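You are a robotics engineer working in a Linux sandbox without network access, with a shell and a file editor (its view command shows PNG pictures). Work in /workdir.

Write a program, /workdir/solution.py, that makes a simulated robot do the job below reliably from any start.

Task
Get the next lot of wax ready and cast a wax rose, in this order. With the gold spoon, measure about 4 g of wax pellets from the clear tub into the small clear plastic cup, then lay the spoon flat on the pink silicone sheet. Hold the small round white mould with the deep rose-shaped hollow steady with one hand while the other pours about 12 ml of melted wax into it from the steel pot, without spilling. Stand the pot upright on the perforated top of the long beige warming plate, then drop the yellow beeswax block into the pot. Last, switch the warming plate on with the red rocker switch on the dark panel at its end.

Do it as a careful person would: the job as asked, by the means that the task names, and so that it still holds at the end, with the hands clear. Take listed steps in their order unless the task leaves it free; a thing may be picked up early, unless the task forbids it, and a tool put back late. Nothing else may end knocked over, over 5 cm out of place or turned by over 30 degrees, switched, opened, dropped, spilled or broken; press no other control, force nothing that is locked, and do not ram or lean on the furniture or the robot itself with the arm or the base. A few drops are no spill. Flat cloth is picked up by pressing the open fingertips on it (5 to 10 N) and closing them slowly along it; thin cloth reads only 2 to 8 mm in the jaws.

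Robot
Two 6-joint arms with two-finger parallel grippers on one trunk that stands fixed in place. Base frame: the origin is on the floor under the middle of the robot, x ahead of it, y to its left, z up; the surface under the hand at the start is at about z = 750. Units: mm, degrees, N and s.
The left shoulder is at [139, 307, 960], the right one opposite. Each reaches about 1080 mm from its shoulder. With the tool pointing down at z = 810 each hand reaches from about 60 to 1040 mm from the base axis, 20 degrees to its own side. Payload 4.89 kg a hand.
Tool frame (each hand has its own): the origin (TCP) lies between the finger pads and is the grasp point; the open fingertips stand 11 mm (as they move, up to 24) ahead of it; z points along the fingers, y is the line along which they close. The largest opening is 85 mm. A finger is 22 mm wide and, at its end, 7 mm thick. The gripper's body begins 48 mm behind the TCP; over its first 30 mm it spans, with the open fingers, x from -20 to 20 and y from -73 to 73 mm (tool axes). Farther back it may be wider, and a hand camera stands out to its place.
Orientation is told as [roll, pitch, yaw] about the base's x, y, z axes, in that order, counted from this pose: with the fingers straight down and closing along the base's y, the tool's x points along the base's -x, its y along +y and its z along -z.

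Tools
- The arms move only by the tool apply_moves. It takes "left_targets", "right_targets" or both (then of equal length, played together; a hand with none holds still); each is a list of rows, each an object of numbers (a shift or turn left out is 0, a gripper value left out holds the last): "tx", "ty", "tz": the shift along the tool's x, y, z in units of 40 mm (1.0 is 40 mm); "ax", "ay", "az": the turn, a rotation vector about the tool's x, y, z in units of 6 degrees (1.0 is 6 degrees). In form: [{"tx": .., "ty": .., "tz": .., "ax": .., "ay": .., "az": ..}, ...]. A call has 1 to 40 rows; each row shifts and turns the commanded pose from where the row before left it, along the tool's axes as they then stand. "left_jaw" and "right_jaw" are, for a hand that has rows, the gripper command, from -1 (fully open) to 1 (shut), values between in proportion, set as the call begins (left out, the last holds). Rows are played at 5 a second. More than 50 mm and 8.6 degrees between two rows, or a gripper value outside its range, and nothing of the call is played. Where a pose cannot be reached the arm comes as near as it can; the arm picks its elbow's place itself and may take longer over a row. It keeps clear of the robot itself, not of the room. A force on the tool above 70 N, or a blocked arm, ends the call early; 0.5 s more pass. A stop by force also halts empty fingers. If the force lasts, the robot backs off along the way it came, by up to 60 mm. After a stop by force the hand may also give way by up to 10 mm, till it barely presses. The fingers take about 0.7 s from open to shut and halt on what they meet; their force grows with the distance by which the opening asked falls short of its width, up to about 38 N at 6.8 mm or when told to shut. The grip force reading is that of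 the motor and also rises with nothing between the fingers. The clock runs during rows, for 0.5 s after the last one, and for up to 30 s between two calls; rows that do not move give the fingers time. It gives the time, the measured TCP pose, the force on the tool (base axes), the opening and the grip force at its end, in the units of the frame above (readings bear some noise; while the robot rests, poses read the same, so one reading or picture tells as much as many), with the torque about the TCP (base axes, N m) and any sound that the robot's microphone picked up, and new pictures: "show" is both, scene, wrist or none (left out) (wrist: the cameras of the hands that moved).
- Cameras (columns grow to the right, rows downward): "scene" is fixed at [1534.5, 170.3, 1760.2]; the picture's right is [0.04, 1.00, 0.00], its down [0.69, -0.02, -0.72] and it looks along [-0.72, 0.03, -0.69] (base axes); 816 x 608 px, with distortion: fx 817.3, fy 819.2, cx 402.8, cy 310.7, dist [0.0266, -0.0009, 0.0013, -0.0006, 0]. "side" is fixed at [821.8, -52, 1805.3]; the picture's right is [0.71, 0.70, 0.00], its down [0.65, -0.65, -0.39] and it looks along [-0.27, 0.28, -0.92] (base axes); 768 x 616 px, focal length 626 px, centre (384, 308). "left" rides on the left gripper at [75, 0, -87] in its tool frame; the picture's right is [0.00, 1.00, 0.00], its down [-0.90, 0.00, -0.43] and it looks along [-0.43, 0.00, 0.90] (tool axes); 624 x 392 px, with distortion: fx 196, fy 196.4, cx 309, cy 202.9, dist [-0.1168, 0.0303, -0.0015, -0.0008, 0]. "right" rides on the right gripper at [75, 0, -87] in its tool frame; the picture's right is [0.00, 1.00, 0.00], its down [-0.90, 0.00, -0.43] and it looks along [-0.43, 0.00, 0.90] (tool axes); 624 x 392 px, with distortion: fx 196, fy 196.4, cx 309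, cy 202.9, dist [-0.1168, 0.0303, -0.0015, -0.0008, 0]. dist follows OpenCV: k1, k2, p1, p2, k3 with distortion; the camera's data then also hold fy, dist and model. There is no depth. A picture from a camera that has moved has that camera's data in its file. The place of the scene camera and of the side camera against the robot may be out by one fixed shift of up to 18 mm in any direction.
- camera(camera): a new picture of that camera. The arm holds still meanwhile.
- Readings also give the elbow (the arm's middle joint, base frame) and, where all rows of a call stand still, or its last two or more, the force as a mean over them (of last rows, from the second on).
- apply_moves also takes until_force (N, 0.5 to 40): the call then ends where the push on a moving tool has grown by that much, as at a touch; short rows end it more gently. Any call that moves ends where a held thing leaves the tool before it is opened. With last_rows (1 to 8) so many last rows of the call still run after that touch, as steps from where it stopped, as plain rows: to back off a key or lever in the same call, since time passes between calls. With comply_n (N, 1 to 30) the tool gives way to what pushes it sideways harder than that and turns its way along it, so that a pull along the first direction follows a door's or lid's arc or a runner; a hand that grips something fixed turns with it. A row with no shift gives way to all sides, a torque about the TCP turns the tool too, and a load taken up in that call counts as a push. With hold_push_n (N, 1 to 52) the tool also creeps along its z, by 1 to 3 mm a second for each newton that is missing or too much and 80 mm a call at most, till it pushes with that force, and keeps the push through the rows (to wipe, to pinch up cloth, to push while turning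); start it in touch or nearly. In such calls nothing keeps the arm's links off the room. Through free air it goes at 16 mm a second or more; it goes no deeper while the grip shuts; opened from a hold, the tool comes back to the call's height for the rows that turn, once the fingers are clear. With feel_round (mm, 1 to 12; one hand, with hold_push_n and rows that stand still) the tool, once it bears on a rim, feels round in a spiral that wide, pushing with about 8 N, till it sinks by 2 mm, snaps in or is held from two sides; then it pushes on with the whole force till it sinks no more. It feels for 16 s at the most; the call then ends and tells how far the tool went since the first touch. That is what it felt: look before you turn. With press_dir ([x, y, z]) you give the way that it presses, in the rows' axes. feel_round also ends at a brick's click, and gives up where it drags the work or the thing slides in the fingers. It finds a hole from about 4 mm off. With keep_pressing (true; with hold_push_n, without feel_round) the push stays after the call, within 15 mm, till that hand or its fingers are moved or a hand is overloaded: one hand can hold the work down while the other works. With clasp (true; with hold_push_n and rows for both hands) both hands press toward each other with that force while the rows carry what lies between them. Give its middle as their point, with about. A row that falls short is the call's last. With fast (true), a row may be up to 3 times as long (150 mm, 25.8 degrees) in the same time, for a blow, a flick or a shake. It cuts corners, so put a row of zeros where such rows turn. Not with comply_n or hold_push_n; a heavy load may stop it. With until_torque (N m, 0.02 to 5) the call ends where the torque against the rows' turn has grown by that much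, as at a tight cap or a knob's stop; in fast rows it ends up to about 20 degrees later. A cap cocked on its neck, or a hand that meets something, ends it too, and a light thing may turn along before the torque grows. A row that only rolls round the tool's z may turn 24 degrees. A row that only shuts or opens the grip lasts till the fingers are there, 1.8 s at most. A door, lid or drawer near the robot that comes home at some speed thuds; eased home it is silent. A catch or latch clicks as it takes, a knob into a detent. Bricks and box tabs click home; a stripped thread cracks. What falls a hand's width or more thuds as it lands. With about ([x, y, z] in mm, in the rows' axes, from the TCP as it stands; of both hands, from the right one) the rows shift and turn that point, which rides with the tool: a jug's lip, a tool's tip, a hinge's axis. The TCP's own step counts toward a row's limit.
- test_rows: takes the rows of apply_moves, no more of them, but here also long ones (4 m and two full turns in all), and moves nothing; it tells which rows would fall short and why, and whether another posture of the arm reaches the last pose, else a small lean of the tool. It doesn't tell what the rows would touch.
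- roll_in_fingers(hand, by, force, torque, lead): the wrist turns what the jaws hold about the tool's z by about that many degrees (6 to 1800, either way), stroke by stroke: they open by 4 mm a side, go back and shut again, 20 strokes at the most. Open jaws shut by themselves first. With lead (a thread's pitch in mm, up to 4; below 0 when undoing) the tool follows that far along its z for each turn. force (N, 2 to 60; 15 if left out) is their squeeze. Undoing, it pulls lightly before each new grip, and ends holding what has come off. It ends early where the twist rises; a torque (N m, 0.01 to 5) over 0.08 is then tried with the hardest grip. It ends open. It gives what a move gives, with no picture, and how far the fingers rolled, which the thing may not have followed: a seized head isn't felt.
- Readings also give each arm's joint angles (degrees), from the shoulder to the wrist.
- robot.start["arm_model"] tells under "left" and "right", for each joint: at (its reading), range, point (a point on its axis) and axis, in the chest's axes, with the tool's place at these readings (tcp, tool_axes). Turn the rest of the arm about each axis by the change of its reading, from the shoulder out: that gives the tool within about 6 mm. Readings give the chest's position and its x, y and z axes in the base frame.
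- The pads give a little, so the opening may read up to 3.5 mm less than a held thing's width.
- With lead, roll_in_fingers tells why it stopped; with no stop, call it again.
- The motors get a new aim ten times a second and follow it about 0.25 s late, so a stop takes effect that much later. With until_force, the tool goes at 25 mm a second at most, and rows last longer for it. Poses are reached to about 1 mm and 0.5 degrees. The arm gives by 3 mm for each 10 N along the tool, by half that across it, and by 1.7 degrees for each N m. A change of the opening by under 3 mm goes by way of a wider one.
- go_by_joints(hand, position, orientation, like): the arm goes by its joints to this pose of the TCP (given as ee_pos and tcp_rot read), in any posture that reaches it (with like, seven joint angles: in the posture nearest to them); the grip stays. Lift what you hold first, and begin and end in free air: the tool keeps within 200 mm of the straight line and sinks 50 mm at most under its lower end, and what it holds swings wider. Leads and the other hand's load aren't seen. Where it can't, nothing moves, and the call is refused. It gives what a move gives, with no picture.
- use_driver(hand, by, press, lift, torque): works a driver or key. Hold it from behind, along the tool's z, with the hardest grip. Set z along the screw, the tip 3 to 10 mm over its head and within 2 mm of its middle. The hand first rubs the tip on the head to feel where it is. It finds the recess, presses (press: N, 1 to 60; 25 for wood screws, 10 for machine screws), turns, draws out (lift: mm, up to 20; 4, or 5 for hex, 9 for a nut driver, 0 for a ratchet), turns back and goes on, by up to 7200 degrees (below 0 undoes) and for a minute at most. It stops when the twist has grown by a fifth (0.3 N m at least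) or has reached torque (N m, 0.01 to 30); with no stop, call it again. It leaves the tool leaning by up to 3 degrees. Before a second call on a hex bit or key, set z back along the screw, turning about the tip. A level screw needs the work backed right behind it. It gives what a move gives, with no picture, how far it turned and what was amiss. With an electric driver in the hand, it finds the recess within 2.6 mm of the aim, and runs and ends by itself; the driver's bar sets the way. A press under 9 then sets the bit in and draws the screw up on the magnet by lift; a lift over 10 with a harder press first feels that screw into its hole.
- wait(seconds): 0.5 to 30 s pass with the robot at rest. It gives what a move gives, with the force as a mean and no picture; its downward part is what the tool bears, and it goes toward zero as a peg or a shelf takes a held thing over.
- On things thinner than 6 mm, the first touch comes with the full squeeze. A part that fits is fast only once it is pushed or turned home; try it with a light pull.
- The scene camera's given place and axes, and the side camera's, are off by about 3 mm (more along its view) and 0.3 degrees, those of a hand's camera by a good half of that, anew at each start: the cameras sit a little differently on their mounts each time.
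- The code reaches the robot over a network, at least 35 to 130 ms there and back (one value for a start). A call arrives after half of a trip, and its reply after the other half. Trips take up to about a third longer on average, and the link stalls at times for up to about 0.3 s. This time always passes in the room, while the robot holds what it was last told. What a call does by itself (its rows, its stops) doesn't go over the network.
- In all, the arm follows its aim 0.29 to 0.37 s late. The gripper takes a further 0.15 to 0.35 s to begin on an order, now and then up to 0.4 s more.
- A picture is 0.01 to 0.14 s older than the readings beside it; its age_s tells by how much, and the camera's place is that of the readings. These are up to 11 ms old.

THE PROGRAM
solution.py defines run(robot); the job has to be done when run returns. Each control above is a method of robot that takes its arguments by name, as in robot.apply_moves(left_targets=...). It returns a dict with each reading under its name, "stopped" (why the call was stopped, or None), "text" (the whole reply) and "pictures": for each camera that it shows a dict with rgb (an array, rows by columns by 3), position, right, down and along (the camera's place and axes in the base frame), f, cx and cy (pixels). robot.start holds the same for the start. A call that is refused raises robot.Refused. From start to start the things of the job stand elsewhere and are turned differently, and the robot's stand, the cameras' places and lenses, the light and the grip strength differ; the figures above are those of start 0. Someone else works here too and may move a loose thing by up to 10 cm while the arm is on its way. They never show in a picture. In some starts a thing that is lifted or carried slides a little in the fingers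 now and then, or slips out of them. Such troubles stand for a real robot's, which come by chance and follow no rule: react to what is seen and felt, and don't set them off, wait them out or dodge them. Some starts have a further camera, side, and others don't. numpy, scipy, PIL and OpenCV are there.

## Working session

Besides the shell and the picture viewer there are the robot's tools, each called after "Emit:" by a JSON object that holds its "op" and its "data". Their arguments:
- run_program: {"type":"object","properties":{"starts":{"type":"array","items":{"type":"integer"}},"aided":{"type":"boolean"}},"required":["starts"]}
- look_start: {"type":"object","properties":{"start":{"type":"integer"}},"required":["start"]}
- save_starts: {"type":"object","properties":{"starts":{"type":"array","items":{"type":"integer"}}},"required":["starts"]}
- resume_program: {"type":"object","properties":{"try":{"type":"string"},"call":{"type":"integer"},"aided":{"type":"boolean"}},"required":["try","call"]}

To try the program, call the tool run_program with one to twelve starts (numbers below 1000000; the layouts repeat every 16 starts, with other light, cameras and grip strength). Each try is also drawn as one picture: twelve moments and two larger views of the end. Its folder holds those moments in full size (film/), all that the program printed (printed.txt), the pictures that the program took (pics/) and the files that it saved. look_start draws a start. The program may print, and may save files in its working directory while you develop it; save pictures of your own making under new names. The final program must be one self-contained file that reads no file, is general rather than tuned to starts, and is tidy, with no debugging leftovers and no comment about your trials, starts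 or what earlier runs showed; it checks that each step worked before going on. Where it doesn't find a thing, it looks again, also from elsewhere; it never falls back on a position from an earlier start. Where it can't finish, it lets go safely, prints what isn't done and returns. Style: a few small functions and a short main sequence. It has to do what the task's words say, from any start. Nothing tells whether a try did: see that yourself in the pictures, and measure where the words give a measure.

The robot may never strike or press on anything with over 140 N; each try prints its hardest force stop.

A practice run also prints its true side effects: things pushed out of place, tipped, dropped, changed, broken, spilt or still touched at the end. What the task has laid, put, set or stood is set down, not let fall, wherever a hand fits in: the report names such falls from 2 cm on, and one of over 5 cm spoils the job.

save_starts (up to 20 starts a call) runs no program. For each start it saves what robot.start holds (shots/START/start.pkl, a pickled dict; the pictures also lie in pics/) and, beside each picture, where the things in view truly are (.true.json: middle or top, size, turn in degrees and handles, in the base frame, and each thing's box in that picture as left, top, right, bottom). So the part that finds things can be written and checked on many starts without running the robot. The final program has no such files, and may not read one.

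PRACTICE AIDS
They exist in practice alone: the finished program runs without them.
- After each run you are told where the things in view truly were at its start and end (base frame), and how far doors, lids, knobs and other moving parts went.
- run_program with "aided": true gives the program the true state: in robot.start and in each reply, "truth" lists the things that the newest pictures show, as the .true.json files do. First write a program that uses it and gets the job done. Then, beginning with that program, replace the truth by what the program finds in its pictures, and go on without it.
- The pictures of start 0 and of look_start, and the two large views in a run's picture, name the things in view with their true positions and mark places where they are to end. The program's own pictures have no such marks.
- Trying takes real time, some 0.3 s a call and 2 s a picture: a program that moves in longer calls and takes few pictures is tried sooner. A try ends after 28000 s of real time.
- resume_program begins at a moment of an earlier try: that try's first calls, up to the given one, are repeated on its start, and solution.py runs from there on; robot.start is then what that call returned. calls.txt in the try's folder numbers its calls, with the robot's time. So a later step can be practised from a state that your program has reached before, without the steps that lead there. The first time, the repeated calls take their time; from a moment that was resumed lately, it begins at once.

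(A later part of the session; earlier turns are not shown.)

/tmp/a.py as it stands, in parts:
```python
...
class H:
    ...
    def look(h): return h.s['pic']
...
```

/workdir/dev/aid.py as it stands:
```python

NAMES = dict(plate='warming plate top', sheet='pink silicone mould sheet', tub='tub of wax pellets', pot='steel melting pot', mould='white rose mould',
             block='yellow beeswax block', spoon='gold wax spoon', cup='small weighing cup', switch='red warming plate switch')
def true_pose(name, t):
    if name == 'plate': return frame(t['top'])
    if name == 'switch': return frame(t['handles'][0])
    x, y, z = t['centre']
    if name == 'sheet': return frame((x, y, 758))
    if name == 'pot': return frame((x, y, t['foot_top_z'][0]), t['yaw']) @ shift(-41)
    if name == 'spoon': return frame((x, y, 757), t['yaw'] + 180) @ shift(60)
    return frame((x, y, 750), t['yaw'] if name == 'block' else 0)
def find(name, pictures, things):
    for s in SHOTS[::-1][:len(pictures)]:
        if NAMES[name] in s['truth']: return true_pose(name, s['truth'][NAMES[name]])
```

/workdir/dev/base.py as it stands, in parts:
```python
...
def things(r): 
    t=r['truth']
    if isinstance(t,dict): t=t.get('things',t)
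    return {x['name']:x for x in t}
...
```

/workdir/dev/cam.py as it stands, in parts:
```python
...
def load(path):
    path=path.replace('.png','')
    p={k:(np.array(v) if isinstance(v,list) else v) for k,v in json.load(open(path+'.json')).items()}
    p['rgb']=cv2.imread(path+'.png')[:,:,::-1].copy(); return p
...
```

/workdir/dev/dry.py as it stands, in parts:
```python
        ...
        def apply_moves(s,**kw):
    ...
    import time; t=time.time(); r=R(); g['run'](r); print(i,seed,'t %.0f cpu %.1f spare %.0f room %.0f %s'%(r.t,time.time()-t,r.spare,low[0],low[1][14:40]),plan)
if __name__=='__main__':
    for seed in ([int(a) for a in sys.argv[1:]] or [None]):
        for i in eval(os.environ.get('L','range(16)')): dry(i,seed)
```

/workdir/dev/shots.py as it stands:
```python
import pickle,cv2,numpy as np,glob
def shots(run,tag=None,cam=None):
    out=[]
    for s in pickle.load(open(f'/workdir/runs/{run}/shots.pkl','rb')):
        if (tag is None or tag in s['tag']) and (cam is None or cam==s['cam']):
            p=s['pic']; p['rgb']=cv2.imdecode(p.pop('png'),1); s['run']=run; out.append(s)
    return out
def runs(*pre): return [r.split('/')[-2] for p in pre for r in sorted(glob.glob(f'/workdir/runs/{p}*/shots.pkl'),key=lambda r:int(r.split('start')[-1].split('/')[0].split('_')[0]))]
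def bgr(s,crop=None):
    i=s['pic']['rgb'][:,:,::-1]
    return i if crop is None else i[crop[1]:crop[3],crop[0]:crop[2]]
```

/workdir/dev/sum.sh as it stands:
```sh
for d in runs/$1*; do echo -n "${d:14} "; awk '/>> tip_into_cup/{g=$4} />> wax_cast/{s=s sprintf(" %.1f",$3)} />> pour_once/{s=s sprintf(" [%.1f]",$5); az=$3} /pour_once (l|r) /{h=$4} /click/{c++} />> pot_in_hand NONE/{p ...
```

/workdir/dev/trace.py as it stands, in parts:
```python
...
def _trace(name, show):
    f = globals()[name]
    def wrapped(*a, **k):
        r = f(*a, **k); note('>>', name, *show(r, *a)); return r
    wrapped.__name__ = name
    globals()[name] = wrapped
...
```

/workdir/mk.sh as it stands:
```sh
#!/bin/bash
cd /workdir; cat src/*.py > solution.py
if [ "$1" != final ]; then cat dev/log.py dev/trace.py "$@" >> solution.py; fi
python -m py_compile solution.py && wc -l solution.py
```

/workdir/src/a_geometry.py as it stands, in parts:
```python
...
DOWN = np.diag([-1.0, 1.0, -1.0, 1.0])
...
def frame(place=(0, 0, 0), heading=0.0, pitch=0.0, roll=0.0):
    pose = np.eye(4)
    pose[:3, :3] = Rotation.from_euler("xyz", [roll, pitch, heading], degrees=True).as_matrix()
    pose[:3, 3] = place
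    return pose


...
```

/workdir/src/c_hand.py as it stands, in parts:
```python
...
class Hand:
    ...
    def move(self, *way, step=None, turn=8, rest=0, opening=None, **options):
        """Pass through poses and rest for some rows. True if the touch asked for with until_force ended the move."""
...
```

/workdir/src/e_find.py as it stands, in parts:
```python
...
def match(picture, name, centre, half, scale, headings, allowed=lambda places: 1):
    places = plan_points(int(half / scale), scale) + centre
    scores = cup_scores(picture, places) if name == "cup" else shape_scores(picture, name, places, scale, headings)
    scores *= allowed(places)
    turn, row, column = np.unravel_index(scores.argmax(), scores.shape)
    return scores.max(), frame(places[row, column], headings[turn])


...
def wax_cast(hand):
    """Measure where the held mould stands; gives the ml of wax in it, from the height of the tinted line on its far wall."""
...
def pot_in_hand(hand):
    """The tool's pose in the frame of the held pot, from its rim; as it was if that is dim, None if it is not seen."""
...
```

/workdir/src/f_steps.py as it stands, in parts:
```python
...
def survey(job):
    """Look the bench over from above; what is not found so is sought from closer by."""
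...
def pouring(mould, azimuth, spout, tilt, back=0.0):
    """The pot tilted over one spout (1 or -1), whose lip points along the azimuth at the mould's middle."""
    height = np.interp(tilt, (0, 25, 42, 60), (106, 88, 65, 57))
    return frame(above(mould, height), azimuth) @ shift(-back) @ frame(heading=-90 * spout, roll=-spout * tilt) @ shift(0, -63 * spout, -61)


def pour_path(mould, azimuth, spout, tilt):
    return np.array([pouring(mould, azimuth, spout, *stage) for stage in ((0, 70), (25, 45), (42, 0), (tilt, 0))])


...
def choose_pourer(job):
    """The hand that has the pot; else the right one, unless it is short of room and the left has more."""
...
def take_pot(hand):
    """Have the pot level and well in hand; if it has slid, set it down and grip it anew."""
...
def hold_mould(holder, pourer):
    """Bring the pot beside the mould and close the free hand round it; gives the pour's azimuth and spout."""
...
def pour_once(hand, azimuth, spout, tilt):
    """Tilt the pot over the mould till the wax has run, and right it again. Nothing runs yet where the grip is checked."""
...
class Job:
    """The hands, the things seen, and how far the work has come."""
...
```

```bash
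cd /workdir; bash dev/sum.sh 020; for d in runs/020*; do echo $d; grep -h ">> FAILED\|NONE" $d/log.txt; done; grep -n -B14 -A14 "slipped" runs/020_start53/log.txt | cut -c1-260 | head -70
```

```text
53 g 4.08 l 200  0.0 [49.5] 0.0 [51.0] 3.4 [52.3] 4.8 [53.4] 7.2 [54.1] 13.2 clicks 1 unseated 0 failed 1
55 g 4.39 l 190  0.0 [49.5] 0.0 [51.0] 3.0 [52.4] 3.2 [53.8] 11.7 clicks 1 unseated 0 failed 0
64 g 4.28 r 40  0.0 [49.5] 0.0 [51.0] 0.0 [52.5] 7.2 [53.0] 11.0 clicks 1 unseated 0 failed 0
65 g 4.05 r 110  0.0 [49.5] 0.0 [51.0] 0.0 [52.5] 8.8 [52.7] 11.0 clicks 1 unseated 0 failed 0
66 g 3.9 l 350  0.0 [49.5] 0.0 [51.0] 3.4 [52.3] 12.3 clicks 1 unseated 0 failed 0
68 g 3.97 l 190  0.0 [49.5] 0.0 [51.0] 0.0 [52.5] 5.0 [53.5] 8.8 [53.9] 9.4 [54.3] 12.3 clicks 1 unseated 0 failed 0
70 g 3.97 r 20  0.0 [49.5] 0.0 [51.0] 0.0 [52.5] 6.5 [53.1] 7.0 [54.0] 7.7 [54.7] 13.9 clicks 1 unseated 0 failed 0
72 g 3.71 r 20  0.0 [49.5] 0.0 [51.0] 0.0 [52.5] 4.5 [53.6] 13.6 clicks 1 unseated 0 failed 0
74 g 3.66 r 20  0.0 [49.5] 0.0 [51.0] 0.0 [52.5] 8.1 [52.8] 8.4 [53.4] 9.1 [53.9] 10.7 [54.0] 11.3 clicks 1 unseated 0 failed 0
76 g 4.39 r 20  0.0 [49.5] 0.0 [51.0] 0.0 [52.5] 5.2 [53.4] 9.4 [53.7] 13.6 clicks 1 unseated 0 failed 0
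77 g 4.18 r 0  0.0 [49.5] 0.0 [51.0] 0.0 [52.5] 2.8 [53.9] 6.1 [54.8] 16.4 clicks 1 unseated 0 failed 0
79 g 3.82 r 20  0.0 [49.5] 0.0 [51.0] 0.0 [52.5] 6.8 [53.1] 10.7 [53.2] 10.7 [53.6] 11.0 clicks 1 unseated 0 failed 0
runs/020_start53
>> FAILED the pot slipped out of the left hand
runs/020_start55
runs/020_start64
runs/020_start65
runs/020_start66
>> find_close spoon NONE
runs/020_start68
runs/020_start70
runs/020_start72
runs/020_start74
runs/020_start76
>> find_close cup NONE
runs/020_start77
runs/020_start79
139-98 238.2 attempt/works/lay_spoon/set_down/let_go l 5 [806.0, 488.2, 783.9] [-0.2, 14.9, 165.1] F [-0.2, -0.5, -0.7] w 20.9 0.1 
140-99 240.1 attempt/works/lay_spoon/set_down/let_go l 6 [786.5, 493.8, 861.1] [-0.2, 14.9, 165.1] F [0.1, 0.2, -0.2] w 20.9 0.1 
141-100 241.0 attempt/works/lay_spoon/locate/search/look l 1 [786.6, 493.9, 861.1] [-0.2, 14.9, 165.1] F [0.7, 0.4, 0.2] w 20.9 0.0 
142->> find_close spoon [909.44, 462.8, 765.0] -15 moved 1.0 err [1.49, 1.33]
143-101 251.5 attempt/works/cast_rose/take_pot/pick_up/approach/travel l 38 [497.6, -154.5, 869.9] [-0.2, 22.1, -90.9] F [0.5, 0.2, 0.1] w 55.9 0.1 
144-102 252.5 attempt/works/cast_rose/take_pot/pick_up/approach/locate/search/look l 1 [497.7, -154.4, 869.9] [-0.2, 22.1, -90.8] F [-0.3, 0.1, 0.4] w 55.9 0.1 
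145->> find_close pot [499.92, -47.36, 750.0] -90 moved 3.0 err [-0.08, 1.64]
146-103 255.6 attempt/works/cast_rose/take_pot/pick_up l 5 [500.9, -129.1, 810.5] [-0.2, 22.1, -90.3] F [0.1, -0.5, 0.1] w 55.9 0.0 
147-104 257.3 attempt/works/cast_rose/take_pot/pick_up l 3 [499.4, -117.8, 789.0] [-0.2, 22.1, -90.3] F [0.7, -0.8, 0.4] w 55.9 0.0 
148-105 260.1 attempt/works/cast_rose/take_pot/pick_up l 6 [499.4, -117.7, 788.5] [-0.2, 21.9, -90.3] F [0.3, 1.6, 1.0] w 35.5 17.7 
149-106 261.8 attempt/works/cast_rose/take_pot/pick_up l 5 [501.1, -118.5, 834.3] [-0.1, 22.0, -90.3] F [0.4, 0.5, -1.2] w 36.2 32.6 
150-107 262.7 attempt/works/cast_rose/take_pot/pot_in_hand/look l 1 [501.1, -118.5, 834.2] [-0.1, 22.1, -90.3] F [0.1, 0.2, -0.4] w 36.2 32.3 
151->> pot_in_hand 51.59 [-3.14, -8.53, -3.57]
152-108 265.4 attempt/works/cast_rose/take_pot l 5 [494.6, -120.7, 874.6] [3.9, 24.9, -88.8] F [-0.4, 0.0, -0.5] w 4.0 29.5 
153:>> FAILED the pot slipped out of the left hand
154-109 268.5 attempt/works/cast_rose/take_pot/pick_up/approach/travel l 4 [494.6, -141.2, 872.4] [0.2, 22.3, -93.5] F [0.4, 0.1, 0.1] w 55.5 0.0 
155-110 269.4 attempt/works/cast_rose/take_pot/pick_up/approach/locate/search/look l 1 [494.6, -141.2, 872.6] [0.2, 22.3, -93.5] F [-0.1, 0.1, -0.4] w 55.5 0.1 
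156->> find_close pot [474.8, -48.87, 750.0] -221 moved 29.0 err [-0.87, 3.13]
157-111 281.1 attempt/works/cast_rose/take_pot/pick_up/approach/travel l 40 [407.3, 1.5, 871.2] [0.3, 22.2, 112.7] F [-0.9, -0.3, 0.5] w 55.5 0.1 
158-112 283.1 attempt/works/cast_rose/take_pot/pick_up/approach/travel l 6 [396.2, 20.0, 871.4] [0.4, 22.0, 139.2] F [-0.1, -0.5, 0.2] w 55.5 0.1 
159-113 284.0 attempt/works/cast_rose/take_pot/pick_up/approach/locate/search/look l 1 [396.2, 20.0, 871.3] [0.4, 22.0, 139.1] F [0.4, 0.5, 0.7] w 55.5 0.0 
160->> find_close pot [478.27, -53.05, 750.0] -107 moved 5.0 err [2.6, -1.04]
161-114 295.4 attempt/works/cast_rose/take_pot/pick_up/approach/travel l 40 [442.2, -133.8, 872.5] [-0.2, 21.8, -79.4] F [-0.3, 0.1, 0.5] w 55.5 0.0 
162-115 297.3 attempt/works/cast_rose/take_pot/pick_up/approach/travel l 6 [446.1, -153.8, 871.7] [-0.1, 21.8, -107.3] F [-1.1, -1.0, 0.3] w 55.5 0.0 
163-116 298.3 attempt/works/cast_rose/take_pot/pick_up/approach/locate/search/look l 1 [446.1, -153.8, 871.8] [-0.1, 21.8, -107.3] F [0.1, 0.8, 0.2] w 55.5 0.0 
164->> find_close pot [475.71, -49.09, 750.0] -108 moved 5.0 err [0.04, 2.92]
165-117 301.5 attempt/works/cast_rose/take_pot/pick_up l 5 [451.6, -126.6, 812.4] [-0.1, 21.8, -107.8] F [1.2, 0.0, -0.4] w 55.5 0.1 
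166-118 303.2 attempt/works/cast_rose/take_pot/pick_up l 3 [455.4, -118.0, 787.8] [-0.1, 21.8, -107.8] F [0.4, 0.9, 0.6] w 55.5 0.1 
167-119 305.7 attempt/works/cast_rose/take_pot/pick_up l 6 [455.5, -118.1, 786.9] [-0.1, 21.6, -107.8] F [0.1, 0.3, -0.8] w 34.8 19.0 
```

View /workdir/runs/020_start53/film.png

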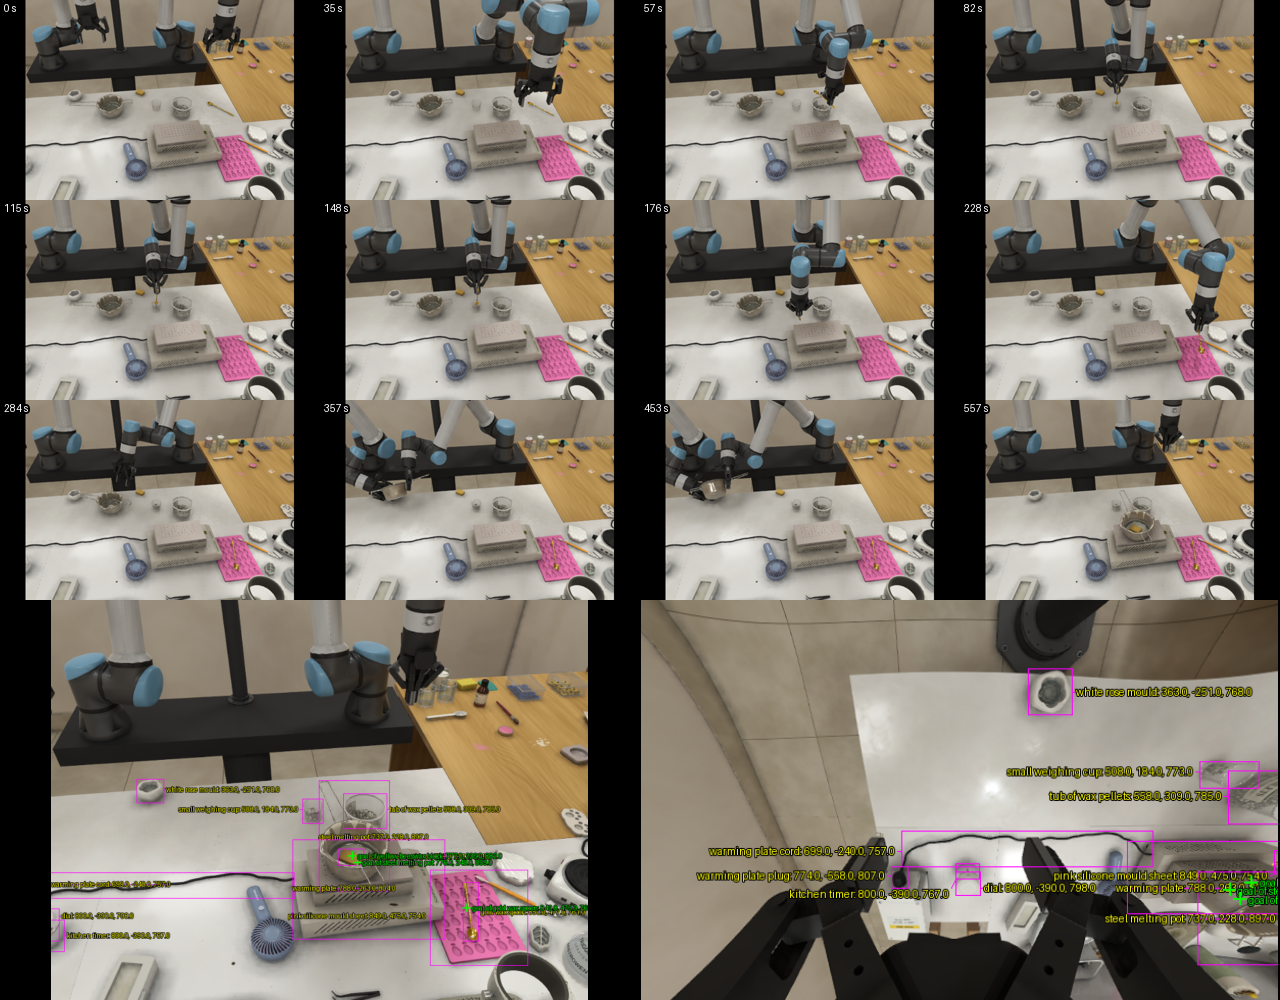

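```bash
cd /workdir; for r in 015 018 019; do bash dev/sum.sh $r | cut -c1-150; done; echo; for s in 77 70 55; do grep -h ">> pot_in_hand\|>> pour_once\|>> wax_cast" runs/020_start$s/log.txt | cut -c1-100; echo; done
```

```text
48 g 4.29 r 40  0.0 [49.5] 0.0 [51.0] 0.0 [52.5] 9.1 [52.6] 9.1 [53.1] 12.9 clicks 1 unseated 0 failed 0
49 g 3.7 l 250  0.0 [49.5] 0.0 [51.0] 0.0 [52.5] 19.0 clicks 1 unseated 0 failed 0
50 g 3.85 l 350  0.0 [49.5] 0.0 [51.0] 2.4 [52.5] 5.7 [53.5] 11.3 clicks 1 unseated 0 failed 1
53 g 3.99    clicks 0 unseated 0 failed 8
55 g 4.01 l 190  0.0 [49.5] 0.0 [51.0] 0.0 [52.5] 5.7 [53.4] 16.4 clicks 0 unseated 0 failed 16
56 g 3.66 r 20  0.0 [49.5] 0.0 [51.0] 0.0 [52.5] 6.8 [53.2] 8.1 [53.8] 14.8 clicks 1 unseated 0 failed 0
57 g 3.91 l 190  0.0 [49.5] 0.0 [51.0] 0.0 [52.5] 9.4 [52.6] 11.3 clicks 1 unseated 0 failed 2
58 g 4.2 r 20  0.0 [49.5] 0.0 [51.0] 0.0 [52.5] 7.7 [53.0] 10.7 [53.1] 11.0 clicks 1 unseated 0 failed 0
59 g 3.91 r 50  0.0 [49.5] 0.0 [51.0] 0.0 [52.5] 9.7 [52.6] 13.6 clicks 1 unseated 0 failed 0
62 g 3.72 r 30  0.0 [49.5] 0.0 [51.0] 2.6 [52.5] 7.0 [53.2] 10.4 [53.3] 11.0 clicks 1 unseated 0 failed 0
67 g 3.66 l 190  0.0 [49.5] 0.0 [51.0] 0.0 [52.5] 7.2 [53.1] 10.4 [53.2] 12.6 clicks 1 unseated 0 failed 0
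68 g     clicks 0 unseated 0 failed 5
48 g  r 40  0.0 [52.0] 6.1 [53.2] 10.7 11.7 [52.0] 12.0 [53.2] 15.5 15.5 [52.0] 15.5 [53.2] 15.5 15.8 [52.0] 15.8 [53.2] 16.1 16.1 [52.0] 16.4 [53.2] 
49 g  r 110  0.0 [51.9] 5.9 [53.1] 11.7 clicks 0 unseated 0 failed 0
50 g  l 350  0.0 [53.0] 7.9 [54.2] 14.2 14.5 [53.0] 14.2 [54.2] 14.8 14.8 [53.0] 14.8 [54.2] 16.1 16.1 [53.0] 16.1 [54.2] 17.1 17.4 [53.0] 17.1 [54.2]
53 g  l 200  0.0 [51.0] 0.0 [52.2] 5.0 clicks 0 unseated 0 failed 0
55 g  l 190  0.0 [53.2] 8.4 [54.4] 13.6 clicks 0 unseated 0 failed 0
56 g  r 110  0.0 [52.9] 7.7 [54.1] 12.9 13.2 [52.9] 13.2 [54.1] 16.8 17.1 [52.9] 17.1 [54.1] 17.4 17.4 [52.9] 17.4 [54.1] 17.4 17.1 [52.9] 17.4 [54.1]
57 g  l 190  0.0 [52.8] 7.7 [54.0] 13.2 clicks 0 unseated 0 failed 0
58 g  r 20  0.0 [51.8] 5.7 [53.0] 7.7 8.1 [51.8] 7.9 [53.0] 8.8 8.4 [51.8] 8.8 [53.0] 9.7 9.7 [51.8] 9.7 [53.0] 10.1 10.1 [51.8] 10.1 [53.0] 10.4 clic
59 g  r 320  0.0 [52.5] 10.7 [53.7] 17.1 clicks 0 unseated 0 failed 0
62 g  r 20  0.0 [52.6] 7.0 [53.8] 12.0 11.7 [52.6] 12.0 [53.8] 12.0 12.0 [52.6] 12.0 [53.8] 12.3 12.3 [52.6] 12.6 [53.8] 14.2 14.2 [52.6] 14.5 [53.8] 
67 g  l 190  0.0 [52.1] 3.7 [53.3] 12.0 clicks 0 unseated 0 failed 0
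68 g  l 190  0.0 [52.3] 6.5 [53.5] 11.0 11.3 [52.3] 11.3 [53.5] 12.9 12.9 [52.3] 12.6 [53.5] 15.2 15.2 [52.3] 15.5 [53.5] 16.1 15.8 [52.3] 15.8 [53.5]
48 g  r 40  0.0 [51.4] 4.1 [52.6] 10.7 clicks 0 unseated 0 failed 0
51 g     clicks 0 unseated 0 failed 0
53 g  l 310  0.0 [51.9] 0.0 [53.1] 2.6 clicks 0 unseated 0 failed 0
55 g  l 190  0.0 [51.9] 0.0 [53.1] 8.1 clicks 0 unseated 0 failed 0
56 g  r 20  0.0 [52.0] 7.2 [53.2] 13.6 clicks 0 unseated 0 failed 0
57 g  l 190  0.0 [52.4] 16.8 [53.6] 19.0 clicks 0 unseated 0 failed 0
58 g  r 20  0.0 [52.3] 7.2 [53.5] 12.6 clicks 0 unseated 0 failed 0
62 g  r 30  0.0 [52.1] 4.3 [53.3] 8.8 clicks 0 unseated 0 failed 0

>> pot_in_hand 3.65 [-0.19, -3.5, 0.27]
>> wax_cast 0.0 [510.5, -341.33]
>> pot_in_hand 1.89 [-0.45, -3.04, 0.03]
>> pot_in_hand 1.99 [0.32, -3.61, -0.12]
>> pour_once 0 1 49.5
>> wax_cast 0.0 [510.43, -341.33]
>> pot_in_hand 2.64 [-0.31, -2.76, -0.07]
>> pot_in_hand 2.8 [0.61, -3.19, -0.63]
>> pour_once 0 1 51.0
>> wax_cast 0.0 [510.42, -341.33]
>> pot_in_hand 3.61 [-0.03, -2.54, -0.57]
>> pot_in_hand 2.95 [0.49, -3.14, -0.41]
>> pour_once 0 1 52.5
>> wax_cast 2.78 [510.41, -341.39]
>> pot_in_hand 3.59 [0.08, -2.75, -0.6]
>> pot_in_hand 3.78 [-0.48, -2.17, -0.18]
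>> pour_once 0 1 53.93
>> wax_cast 6.1 [510.39, -341.42]
>> pot_in_hand 4.58 [0.4, -2.34, -1.12]
>> pot_in_hand 3.94 [0.72, -3.09, -0.91]
>> pour_once 0 1 54.78
>> wax_cast 16.44 [510.51, -341.31]
>> pot_in_hand 4.74 [0.52, -3.0, -1.17]
>> pot_in_hand 1.08 [0.35, -2.7, -1.01]

>> pot_in_hand 13.3 [-0.12, -0.57, -0.3]
>> wax_cast 0.0 [612.18, -262.96]
>> pot_in_hand 2.11 [0.1, -0.04, -0.53]
>> pot_in_hand 2.26 [0.48, -0.17, -0.47]
>> pour_once 20 1 49.5
>> wax_cast 0.0 [612.07, -262.87]
>> pot_in_hand 2.45 [0.2, 0.13, -0.69]
>> pot_in_hand 2.96 [0.54, 0.14, -0.63]
>> pour_once 20 1 51.0
>> wax_cast 0.0 [612.02, -262.87]
>> pot_in_hand 3.46 [0.43, 0.76, -1.13]
>> pot_in_hand 2.53 [0.65, 0.33, -0.93]
>> pour_once 20 1 52.5
>> wax_cast 6.54 [611.96, -262.87]
>> pot_in_hand 3.61 [0.33, 0.57, -1.12]
>> pot_in_hand 2.77 [0.78, 0.24, -1.12]
>> pour_once 20 1 53.15
>> wax_cast 6.98 [612.02, -262.88]
>> pot_in_hand 4.03 [0.25, 0.74, -1.3]
>> pot_in_hand 3.33 [0.87, 0.39, -1.17]
>> pour_once 20 1 53.97
>> wax_cast 7.65 [612.05, -262.89]
>> pot_in_hand 4.31 [0.46, 0.84, -1.27]
>> pot_in_hand 3.6 [0.87, 0.55, -1.2]
>> pour_once 20 1 54.67
>> wax_cast 13.88 [612.12, -262.73]
>> pot_in_hand 3.99 [0.24, 0.78, -1.14]
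>> pot_in_hand 0.76 [0.28, 0.3, -1.1]

>> pot_in_hand 17.66 [0.26, -0.4, 0.09]
>> wax_cast 0.0 [419.36, -265.84]
>> pot_in_hand 1.38 [0.71, -0.26, -0.08]
>> pot_in_hand 2.0 [0.3, -0.25, 0.8]
>> pour_once 190 1 49.5
>> wax_cast 0.0 [419.32, -265.87]
>> pot_in_hand 1.75 [0.74, 0.07, -0.18]
>> pot_in_hand 1.96 [0.43, 0.12, 0.47]
>> pour_once 190 1 51.0
>> wax_cast 3.0 [419.34, -265.88]
>> pot_in_hand 2.2 [0.83, 0.42, -0.38]
>> pot_in_hand 2.5 [0.55, 0.47, 0.17]
>> pour_once 190 1 52.38
>> wax_cast 3.22 [419.35, -265.9]
>> pot_in_hand 2.66 [0.72, 0.44, -0.53]
>> pot_in_hand 2.53 [0.28, 0.4, 0.39]
>> pour_once 190 1 53.83
>> wax_cast 11.65 [419.34, -265.96]
>> pot_in_hand 3.1 [0.45, 0.56, -0.39]
>> pot_in_hand 1.52 [0.53, 1.07, -0.71]
```

```bash
cd /workdir; grep -h "pour_once" runs/020_start77/log.txt | cut -c1-200 | sed 's/attempt.works.cast_rose.//' | tail -26; cat dev/D.py
```

```text
>> pour_once 0 1 51.0
119 311.9 pour_once r 1 [377.7, -414.5, 836.0] [0.2, 20.2, -90.1] F [1.2, -0.2, -2.2] w 34.5 9.1 
120 312.8 pour_once/check_pot/pot_in_hand/look r 1 [377.7, -414.4, 836.0] [0.2, 20.2, -90.1] F [0.4, 0.1, -1.9] w 34.5 8.5 
121 317.7 pour_once r 16 [450.4, -413.6, 840.2] [-43.5, 14.7, -103.8] F [-0.6, 0.5, -2.2] w 34.5 8.6 
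122 318.6 pour_once/check_pot/pot_in_hand/look r 1 [450.3, -413.6, 840.0] [-43.4, 14.6, -103.8] F [-0.9, 0.2, -2.1] w 34.5 9.1 
123 327.6 pour_once r 38 [456.9, -414.6, 846.8] [-54.1, 11.9, -106.2] F [0.2, -0.1, -1.8] w 34.5 9.0 
124 330.2 pour_once r 9 [450.8, -413.6, 841.4] [-43.7, 14.5, -103.8] F [0.3, -0.4, -2.3] w 34.5 8.9 
125 333.9 pour_once r 15 [377.4, -412.9, 834.6] [0.3, 19.8, -90.5] F [-0.1, -0.2, -2.2] w 34.3 9.3 
>> pour_once 0 1 52.5
127 335.8 pour_once r 1 [377.9, -414.0, 835.4] [0.2, 19.8, -90.5] F [-1.0, -0.5, -2.0] w 34.3 9.6 
128 336.7 pour_once/check_pot/pot_in_hand/look r 1 [377.9, -413.9, 835.5] [0.2, 19.8, -90.5] F [0.4, 0.8, -2.9] w 34.3 9.2 
129 341.5 pour_once r 16 [451.6, -414.0, 842.3] [-43.5, 14.8, -103.8] F [-0.4, -1.4, -2.1] w 34.3 9.2 
130 342.5 pour_once/check_pot/pot_in_hand/look r 1 [451.5, -414.0, 842.8] [-43.5, 14.9, -103.8] F [-0.4, -0.2, -1.3] w 34.3 9.0 
131 351.9 pour_once r 40 [456.8, -414.7, 848.0] [-55.2, 11.9, -106.5] F [-0.2, 0.1, -2.7] w 34.3 8.8 
132 354.4 pour_once r 9 [450.9, -414.3, 841.8] [-43.7, 14.5, -103.9] F [-0.6, -0.2, -1.9] w 34.3 9.0 
133 358.1 pour_once r 15 [378.8, -413.5, 835.7] [0.1, 19.7, -90.2] F [0.4, -0.6, -1.9] w 34.3 8.3 
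>> pour_once 0 1 53.93
135 360.2 pour_once r 1 [378.8, -413.5, 835.2] [0.3, 20.1, -90.1] F [-1.0, -0.3, -1.1] w 34.3 8.9 
136 361.1 pour_once/check_pot/pot_in_hand/look r 1 [378.8, -413.5, 835.2] [0.3, 20.1, -90.1] F [-0.7, 0.0, -2.1] w 34.3 9.1 
137 365.9 pour_once r 16 [450.9, -414.3, 842.7] [-43.7, 14.9, -103.8] F [0.4, -1.1, -2.4] w 34.3 8.6 
138 366.8 pour_once/check_pot/pot_in_hand/look r 1 [451.7, -413.9, 842.0] [-43.6, 14.9, -103.8] F [0.3, 0.5, -2.8] w 34.3 8.5 
139 376.0 pour_once r 40 [458.2, -415.5, 848.3] [-55.9, 11.4, -106.9] F [-0.2, 0.1, -1.0] w 34.3 9.1 
140 377.1 pour_once r 2 [458.3, -415.5, 848.3] [-55.9, 11.4, -106.9] F [-0.5, -0.2, -2.3] w 34.3 8.4 
141 379.8 pour_once r 10 [450.5, -413.8, 842.7] [-43.4, 14.6, -104.0] F [0.1, -0.1, -2.4] w 34.3 8.4 
142 383.5 pour_once r 15 [378.5, -413.2, 835.0] [0.2, 19.8, -90.5] F [-0.6, 0.4, -2.9] w 34.3 8.8 
>> pour_once 0 1 54.78
from dev.S import *
def alltruth(S):
    T={}
    for s in S:
        for k,v in s['truth'].items(): T.setdefault(k,v)
    return T
def offn(p,X): d=np.asarray(X)[:3]-p['position']; return np.degrees(np.arctan2(norm(d[:2]),-d[2]))
```

```bash
cd /workdir; cat dev/S.py | head -30; cat > /tmp/tilt.py <<'E'
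import sys; sys.path.insert(0,'/workdir')
from dev.D import *
import re,glob,ast
import matplotlib; matplotlib.use('Agg'); import matplotlib.pyplot as plt
def series(d):
    S=shots(d.split('/')[-1]) if False else pickle.load(open(d+'/shots.pkl','rb'))
    L=open(d+'/log.txt').read().split('\n')
    grips={s['n']:s['grip'] for s in S if s['held']=='pot'}
    out=[]; cur=[]; grip=None
    for l in L:
        m=re.match(r'(\d+) ([\d.]+) \S*pour_once\S* ([lr]) (\d+) (\[.*?\]) (\[.*?\])',l)
        if m:
            n=int(m[1]); grip=grips.get(n,grip)
            r=ast.literal_eval(m[6]); cur.append((frame(ast.literal_eval(m[5]),r[2],r[1],r[0])@DOWN,int(m[4])))
        if l.startswith('>> pour_once'):
            _,_,az,sp,t=l.split(); sp=int(sp)
            tl=[(np.degrees(np.arcsin(-(sp*(T@inv(grip))[2,1]))),k) for T,k in cur]
            out.append([float(t),max(tl)[0],None]); cur=[]
        if l.startswith('>> wax_cast') and out and out[-1][2] is None: out[-1][2]=float(l.split()[2])
    return np.array([o for o in out if o[2] is not None])
fig,ax=plt.subplots(2,2,figsize=(16,12))
for k,p in enumerate(['020','015']):
  for d in sorted(glob.glob(f'/workdir/runs/{p}*')):
    try: a=series(d)
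    except Exception as e: print(d,e); continue
    if len(a)==0: continue
    print(d[-11:],' '.join(f'[{t:.1f} {r:.2f}] {v:.1f}' for t,r,v in a))
    ax[k,0].plot(a[:,0],a[:,2],'o-',label=d[-2:]); ax[k,1].plot(a[:,1],a[:,2],'o-')
  ax[k,0].legend()
for a in ax.flat: a.grid(); a.set_xlim(50,56)
plt.tight_layout(); plt.savefig('/tmp/v.png',dpi=70)
E
python /tmp/tilt.py
```

```text
import sys,glob; sys.path.insert(0,'/workdir/dev')
for f in sorted(glob.glob('/workdir/src/*.py')): exec(compile(open(f).read(),f,'exec'))
exec(open('/workdir/dev/aid.py').read().split('def find')[0])
from shots import *; from mont import mont
import cam
np.set_printoptions(suppress=True,precision=1,linewidth=170)
def toolof(s,h=None):
    h=h or s['cam']; r,p,y=s['reply'][h+'_tcp_rot']; return frame(s['reply'][h+'_ee_pos'],y,p,r)@DOWN
def tp(s,name):
    t=s['truth'].get(NAMES[name]); return None if t is None else true_pose(name,t)
def dots(im,p,X,col=(0,0,255),sc=1,off=(0,0)):
    for u,v in project(p,np.asarray(X,float).reshape(-1,3)):
        u=(u-off[0]+.5)*sc-.5; v=(v-off[1]+.5)*sc-.5
        if 0<=u<im.shape[1]-1 and 0<=v<im.shape[0]-1: im[int(round(v)),int(round(u))]=col
    return im
def segment(a,b,n=200): return np.linspace(a,b,n)Traceback (most recent call last):
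  File "/tmp/tilt.py", line 4, in <module>
    import matplotlib; matplotlib.use('Agg'); import matplotlib.pyplot as plt
    ^^^^^^^^^^^^^^^^^
ModuleNotFoundError: No module named 'matplotlib'
```

```bash
cd /workdir; python - <<'E'
s=open('/tmp/tilt.py').read()
s=s.replace("import matplotlib; matplotlib.use('Agg'); import matplotlib.pyplot as plt\n","import pickle\n")
s=s[:s.index("fig,ax=")]+'''
if __name__=='__main__':
  import colorsys
  im=np.full((900,1400,3),255,np.uint8)
  for k,p in enumerate(sys.argv[1:]):
    for c in (0,1):
      for t in range(50,57): cv2.line(im,(c*700+50+(t-50)*100,k*450+20),(c*700+50+(t-50)*100,k*450+430),(220,220,220)); cv2.putText(im,str(t),(c*700+50+(t-50)*100,k*450+445),0,.4,(0,0,0))
      for v in range(0,21,4): cv2.line(im,(c*700+50,k*450+430-v*20),(c*700+680,k*450+430-v*20),(220,220,220)); cv2.putText(im,str(v),(c*700+20,k*450+430-v*20),0,.4,(0,0,0))
    for i,d in enumerate(sorted(glob.glob(f'/workdir/runs/{p}*'))):
      try: a=series(d)
      except Exception as e: print(d,e); continue
      if len(a)==0: continue
      print(d[-11:],' '.join(f'[{t:.1f} {r:.2f}] {v:.1f}' for t,r,v in a))
      col=tuple(int(200*x) for x in colorsys.hsv_to_rgb(i/12,1,1))
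      for c in (0,1):
        P=np.int32(np.c_[c*700+50+(a[:,c]-50)*100,k*450+430-a[:,2]*20]); cv2.polylines(im,[P],False,col,1,16)
        for q in P: cv2.circle(im,tuple(map(int,q)),3,col,-1)
        cv2.putText(im,d[-2:],tuple(map(int,P[-1]+(5,0))),0,.45,col)
  cv2.imwrite('/tmp/v.png',im)
'''
open('/workdir/dev/tilt.py','w').write(s)
E
python dev/tilt.py 020 015
```

```text
020_start53 [49.5 49.24] 0.0 [51.0 50.92] 3.4 [52.3 52.35] 4.8 [53.4 53.35] 7.2 [54.1 54.17] 13.2
020_start55 [49.5 49.67] 0.0 [51.0 50.86] 3.0 [52.4 52.20] 3.2 [53.8 53.64] 11.7
020_start64 [49.5 49.35] 0.0 [51.0 50.75] 0.0 [52.5 52.37] 7.2 [53.0 53.18] 11.0
020_start65 [49.5 49.39] 0.0 [51.0 51.13] 0.0 [52.5 52.37] 8.8 [52.7 52.73] 11.0
020_start66 [49.5 49.55] 0.0 [51.0 50.97] 3.4 [52.3 52.35] 12.3
020_start68 [49.5 49.34] 0.0 [51.0 50.77] 0.0 [52.5 52.61] 5.0 [53.5 53.44] 8.8 [53.9 53.68] 9.4 [54.3 54.11] 12.3
020_start70 [49.5 49.46] 0.0 [51.0 50.91] 0.0 [52.5 52.58] 6.5 [53.1 53.30] 7.0 [54.0 53.97] 7.7 [54.7 54.59] 13.9
020_start72 [49.5 49.30] 0.0 [51.0 50.89] 0.0 [52.5 52.13] 4.5 [53.6 53.71] 13.6
020_start74 [49.5 49.65] 0.0 [51.0 51.01] 0.0 [52.5 52.53] 8.1 [52.8 52.89] 8.4 [53.4 53.20] 9.1 [53.9 53.80] 10.7 [54.0 53.94] 11.3
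020_start76 [49.5 49.36] 0.0 [51.0 51.25] 0.0 [52.5 52.45] 5.2 [53.4 53.31] 9.4 [53.7 53.71] 13.6
020_start77 [49.5 49.34] 0.0 [51.0 50.82] 0.0 [52.5 52.62] 2.8 [53.9 53.65] 6.1 [54.8 54.45] 16.4
020_start79 [49.5 49.38] 0.0 [51.0 50.99] 0.0 [52.5 52.45] 6.8 [53.1 53.23] 10.7 [53.2 53.20] 10.7 [53.6 53.59] 11.0
015_start48 [49.5 49.23] 0.0 [51.0 51.11] 0.0 [52.5 52.47] 9.1 [52.6 52.57] 9.1 [53.1 52.91] 12.9
015_start49 [49.5 49.29] 0.0 [51.0 51.10] 0.0 [52.5 55.50] 19.0
015_start50 [49.5 49.60] 0.0 [51.0 50.88] 2.4 [52.5 52.34] 5.7 [53.5 53.58] 11.3
015_start55 [49.5 49.16] 0.0 [51.0 51.18] 0.0 [52.5 52.57] 5.7 [53.4 53.60] 16.4
015_start56 [49.5 49.31] 0.0 [51.0 50.90] 0.0 [52.5 52.31] 6.8 [53.2 53.09] 8.1 [53.8 53.82] 14.8
015_start57 [49.5 49.56] 0.0 [51.0 50.99] 0.0 [52.5 52.35] 9.4 [52.6 52.47] 11.3
015_start58 [49.5 49.52] 0.0 [51.0 51.14] 0.0 [52.5 52.49] 7.7 [53.0 52.90] 10.7 [53.1 53.11] 11.0
015_start59 [49.5 49.48] 0.0 [51.0 50.92] 0.0 [52.5 52.66] 9.7 [52.6 52.66] 13.6
015_start62 [49.5 49.48] 0.0 [51.0 51.08] 2.6 [52.5 52.49] 7.0 [53.2 53.21] 10.4 [53.3 53.18] 11.0
015_start67 [49.5 49.46] 0.0 [51.0 50.70] 0.0 [52.5 52.31] 7.2 [53.1 53.14] 10.4 [53.2 53.21] 12.6
```

View /tmp/v.png

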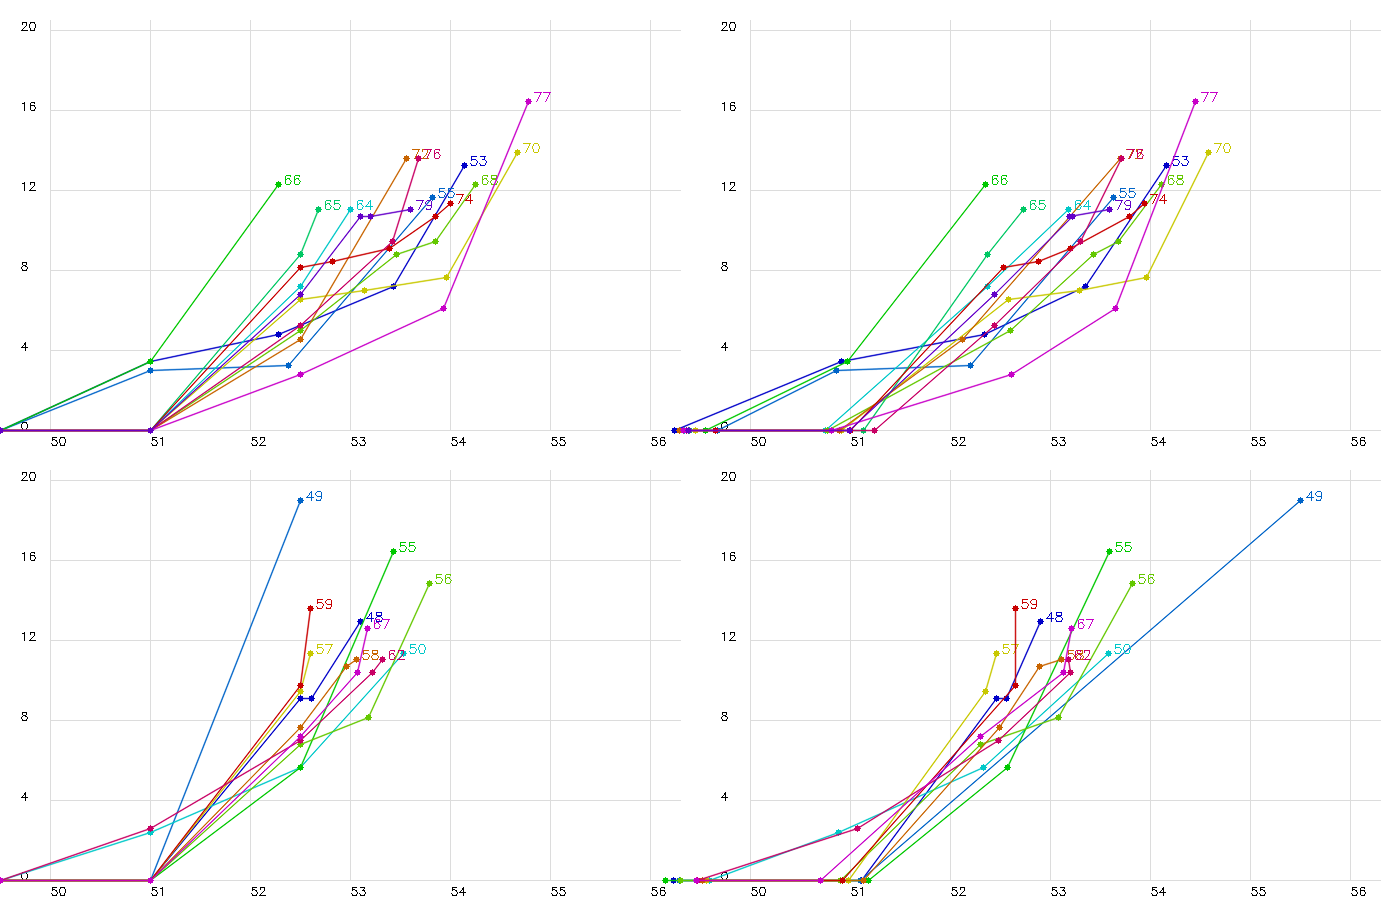

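```bash
cd /workdir; cat dev/exp3.py; ls dev; ls -d runs/* | sed 's/_start.*//' | uniq -c
```

```text
# ======== calibration of the wax level: pour, then tip the pot out
def real_run(robot):
    job = Job(robot); survey(job)
    rng = np.random.default_rng(START + 5); final = rng.uniform(52.6, 54.2)
    pourer = choose_pourer(job); holder = pourer.other; take_pot(pourer)
    if START not in (51,):
        azimuth, spout = hold_mould(holder, pourer); wax_cast(holder)
        for tilt in (final - 1.2, final):
            pour_once(pourer, azimuth, spout, tilt); v = wax_cast(holder)
        print('final', round(final, 1), 'seen', round(v, 1))
        withdraw(holder); holder.park()
    spots = [(x, y) for x in (420, 500, 580) for y in range(-400, 450, 100) if norm(job.things['mould'][:2, 3] - (x, y)) > 170 and all(norm(job.things[k][:2, 3] - (x, y)) > 110 for k in ('cup', 'tub'))]
    ways = [(0, [frame((x, y, TABLE + 260), az - 90 * s, 0, -s * a) @ shift(0, -63 * s, -61) for a in (0, 30, 60, 80, 98)]) for x, y in spots for az in range(0, 360, 20) for s in (1, -1)]
    way = pourer.choose(ways); pourer.travel(way[0], turn=5); pourer.move(*way[1:], turn=3, rest=40)
D.py
S.py
aid.py
an1.py
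base.py
cam.py
dry.py
dump.py
exp1.py
exp2.py
exp3.py
fit.py
kin.py
log.py
map.py
mont.py
shots.py
sum.sh
tilt.py
trace.py
truth.py
      1 runs/002
      1 runs/003
      1 runs/004
      1 runs/005
      1 runs/006
      2 runs/007
     12 runs/009
      6 runs/010
     12 runs/011
      4 runs/012
     12 runs/013
     10 runs/014
     12 runs/015
      1 runs/016
      3 runs/017
     12 runs/018
      8 runs/019
     12 runs/020
```

```bash
cd /workdir; cat > dev/exp4.py <<'E'

# ======== pour dynamics
def _pour(hand, azimuth, spout, tilt):
    mould = hand.things["mould"]; g = START % 4
    way = pour_path(mould, azimuth, spout, tilt)
    hand.move(way[0], *way[1:3], step=12, turn=3)
    low = pouring(mould, azimuth, spout, 48)
    if g in (0, 1):
        hand.move(low, turn=1.5, rest=5); pot_in_hand(hand)
        rows = hand.rows([way[3]], 20, 2); back = [{k: -v for k, v in r.items()} for r in rows[::-1]]
        hand.reply = hand.robot.apply_moves(**{hand.name + '_targets': rows + [{'tx': 0.0}] * (1 if g == 0 else 4) + back})
    elif g == 2:
        hand.move(low, turn=1.5, rest=3); pot_in_hand(hand)
        hand.move(way[3], turn=0.6); pot_in_hand(hand); hand.other.look(); hand.move(rest=10); pot_in_hand(hand)
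    else:
        hand.move(low, turn=1.5, rest=5); pot_in_hand(hand)
        hand.move(way[3], low, turn=0.6)
    hand.move(way[2], turn=2, rest=3)
    hand.move(way[1], way[0], step=12, turn=3)
_pour.__name__ = 'pour_once'; pour_once = _pour
_trace('pour_once', lambda r, h, a, s, t: [a, s, float(t)])
def real_run(robot):
    job = Job(robot); survey(job); g = START % 4
    pourer = choose_pourer(job); holder = pourer.other; take_pot(pourer)
    azimuth, spout = hold_mould(holder, pourer); wax_cast(holder)
    tilt = 51.5
    for k in range(11):
        pour_once(pourer, azimuth, spout, tilt)
        if wax_cast(holder) > 16.5: break
        tilt += 0.4 if g == 2 else 0.6
E
./mk.sh dev/exp4.py
```

```text
1170 solution.py
```

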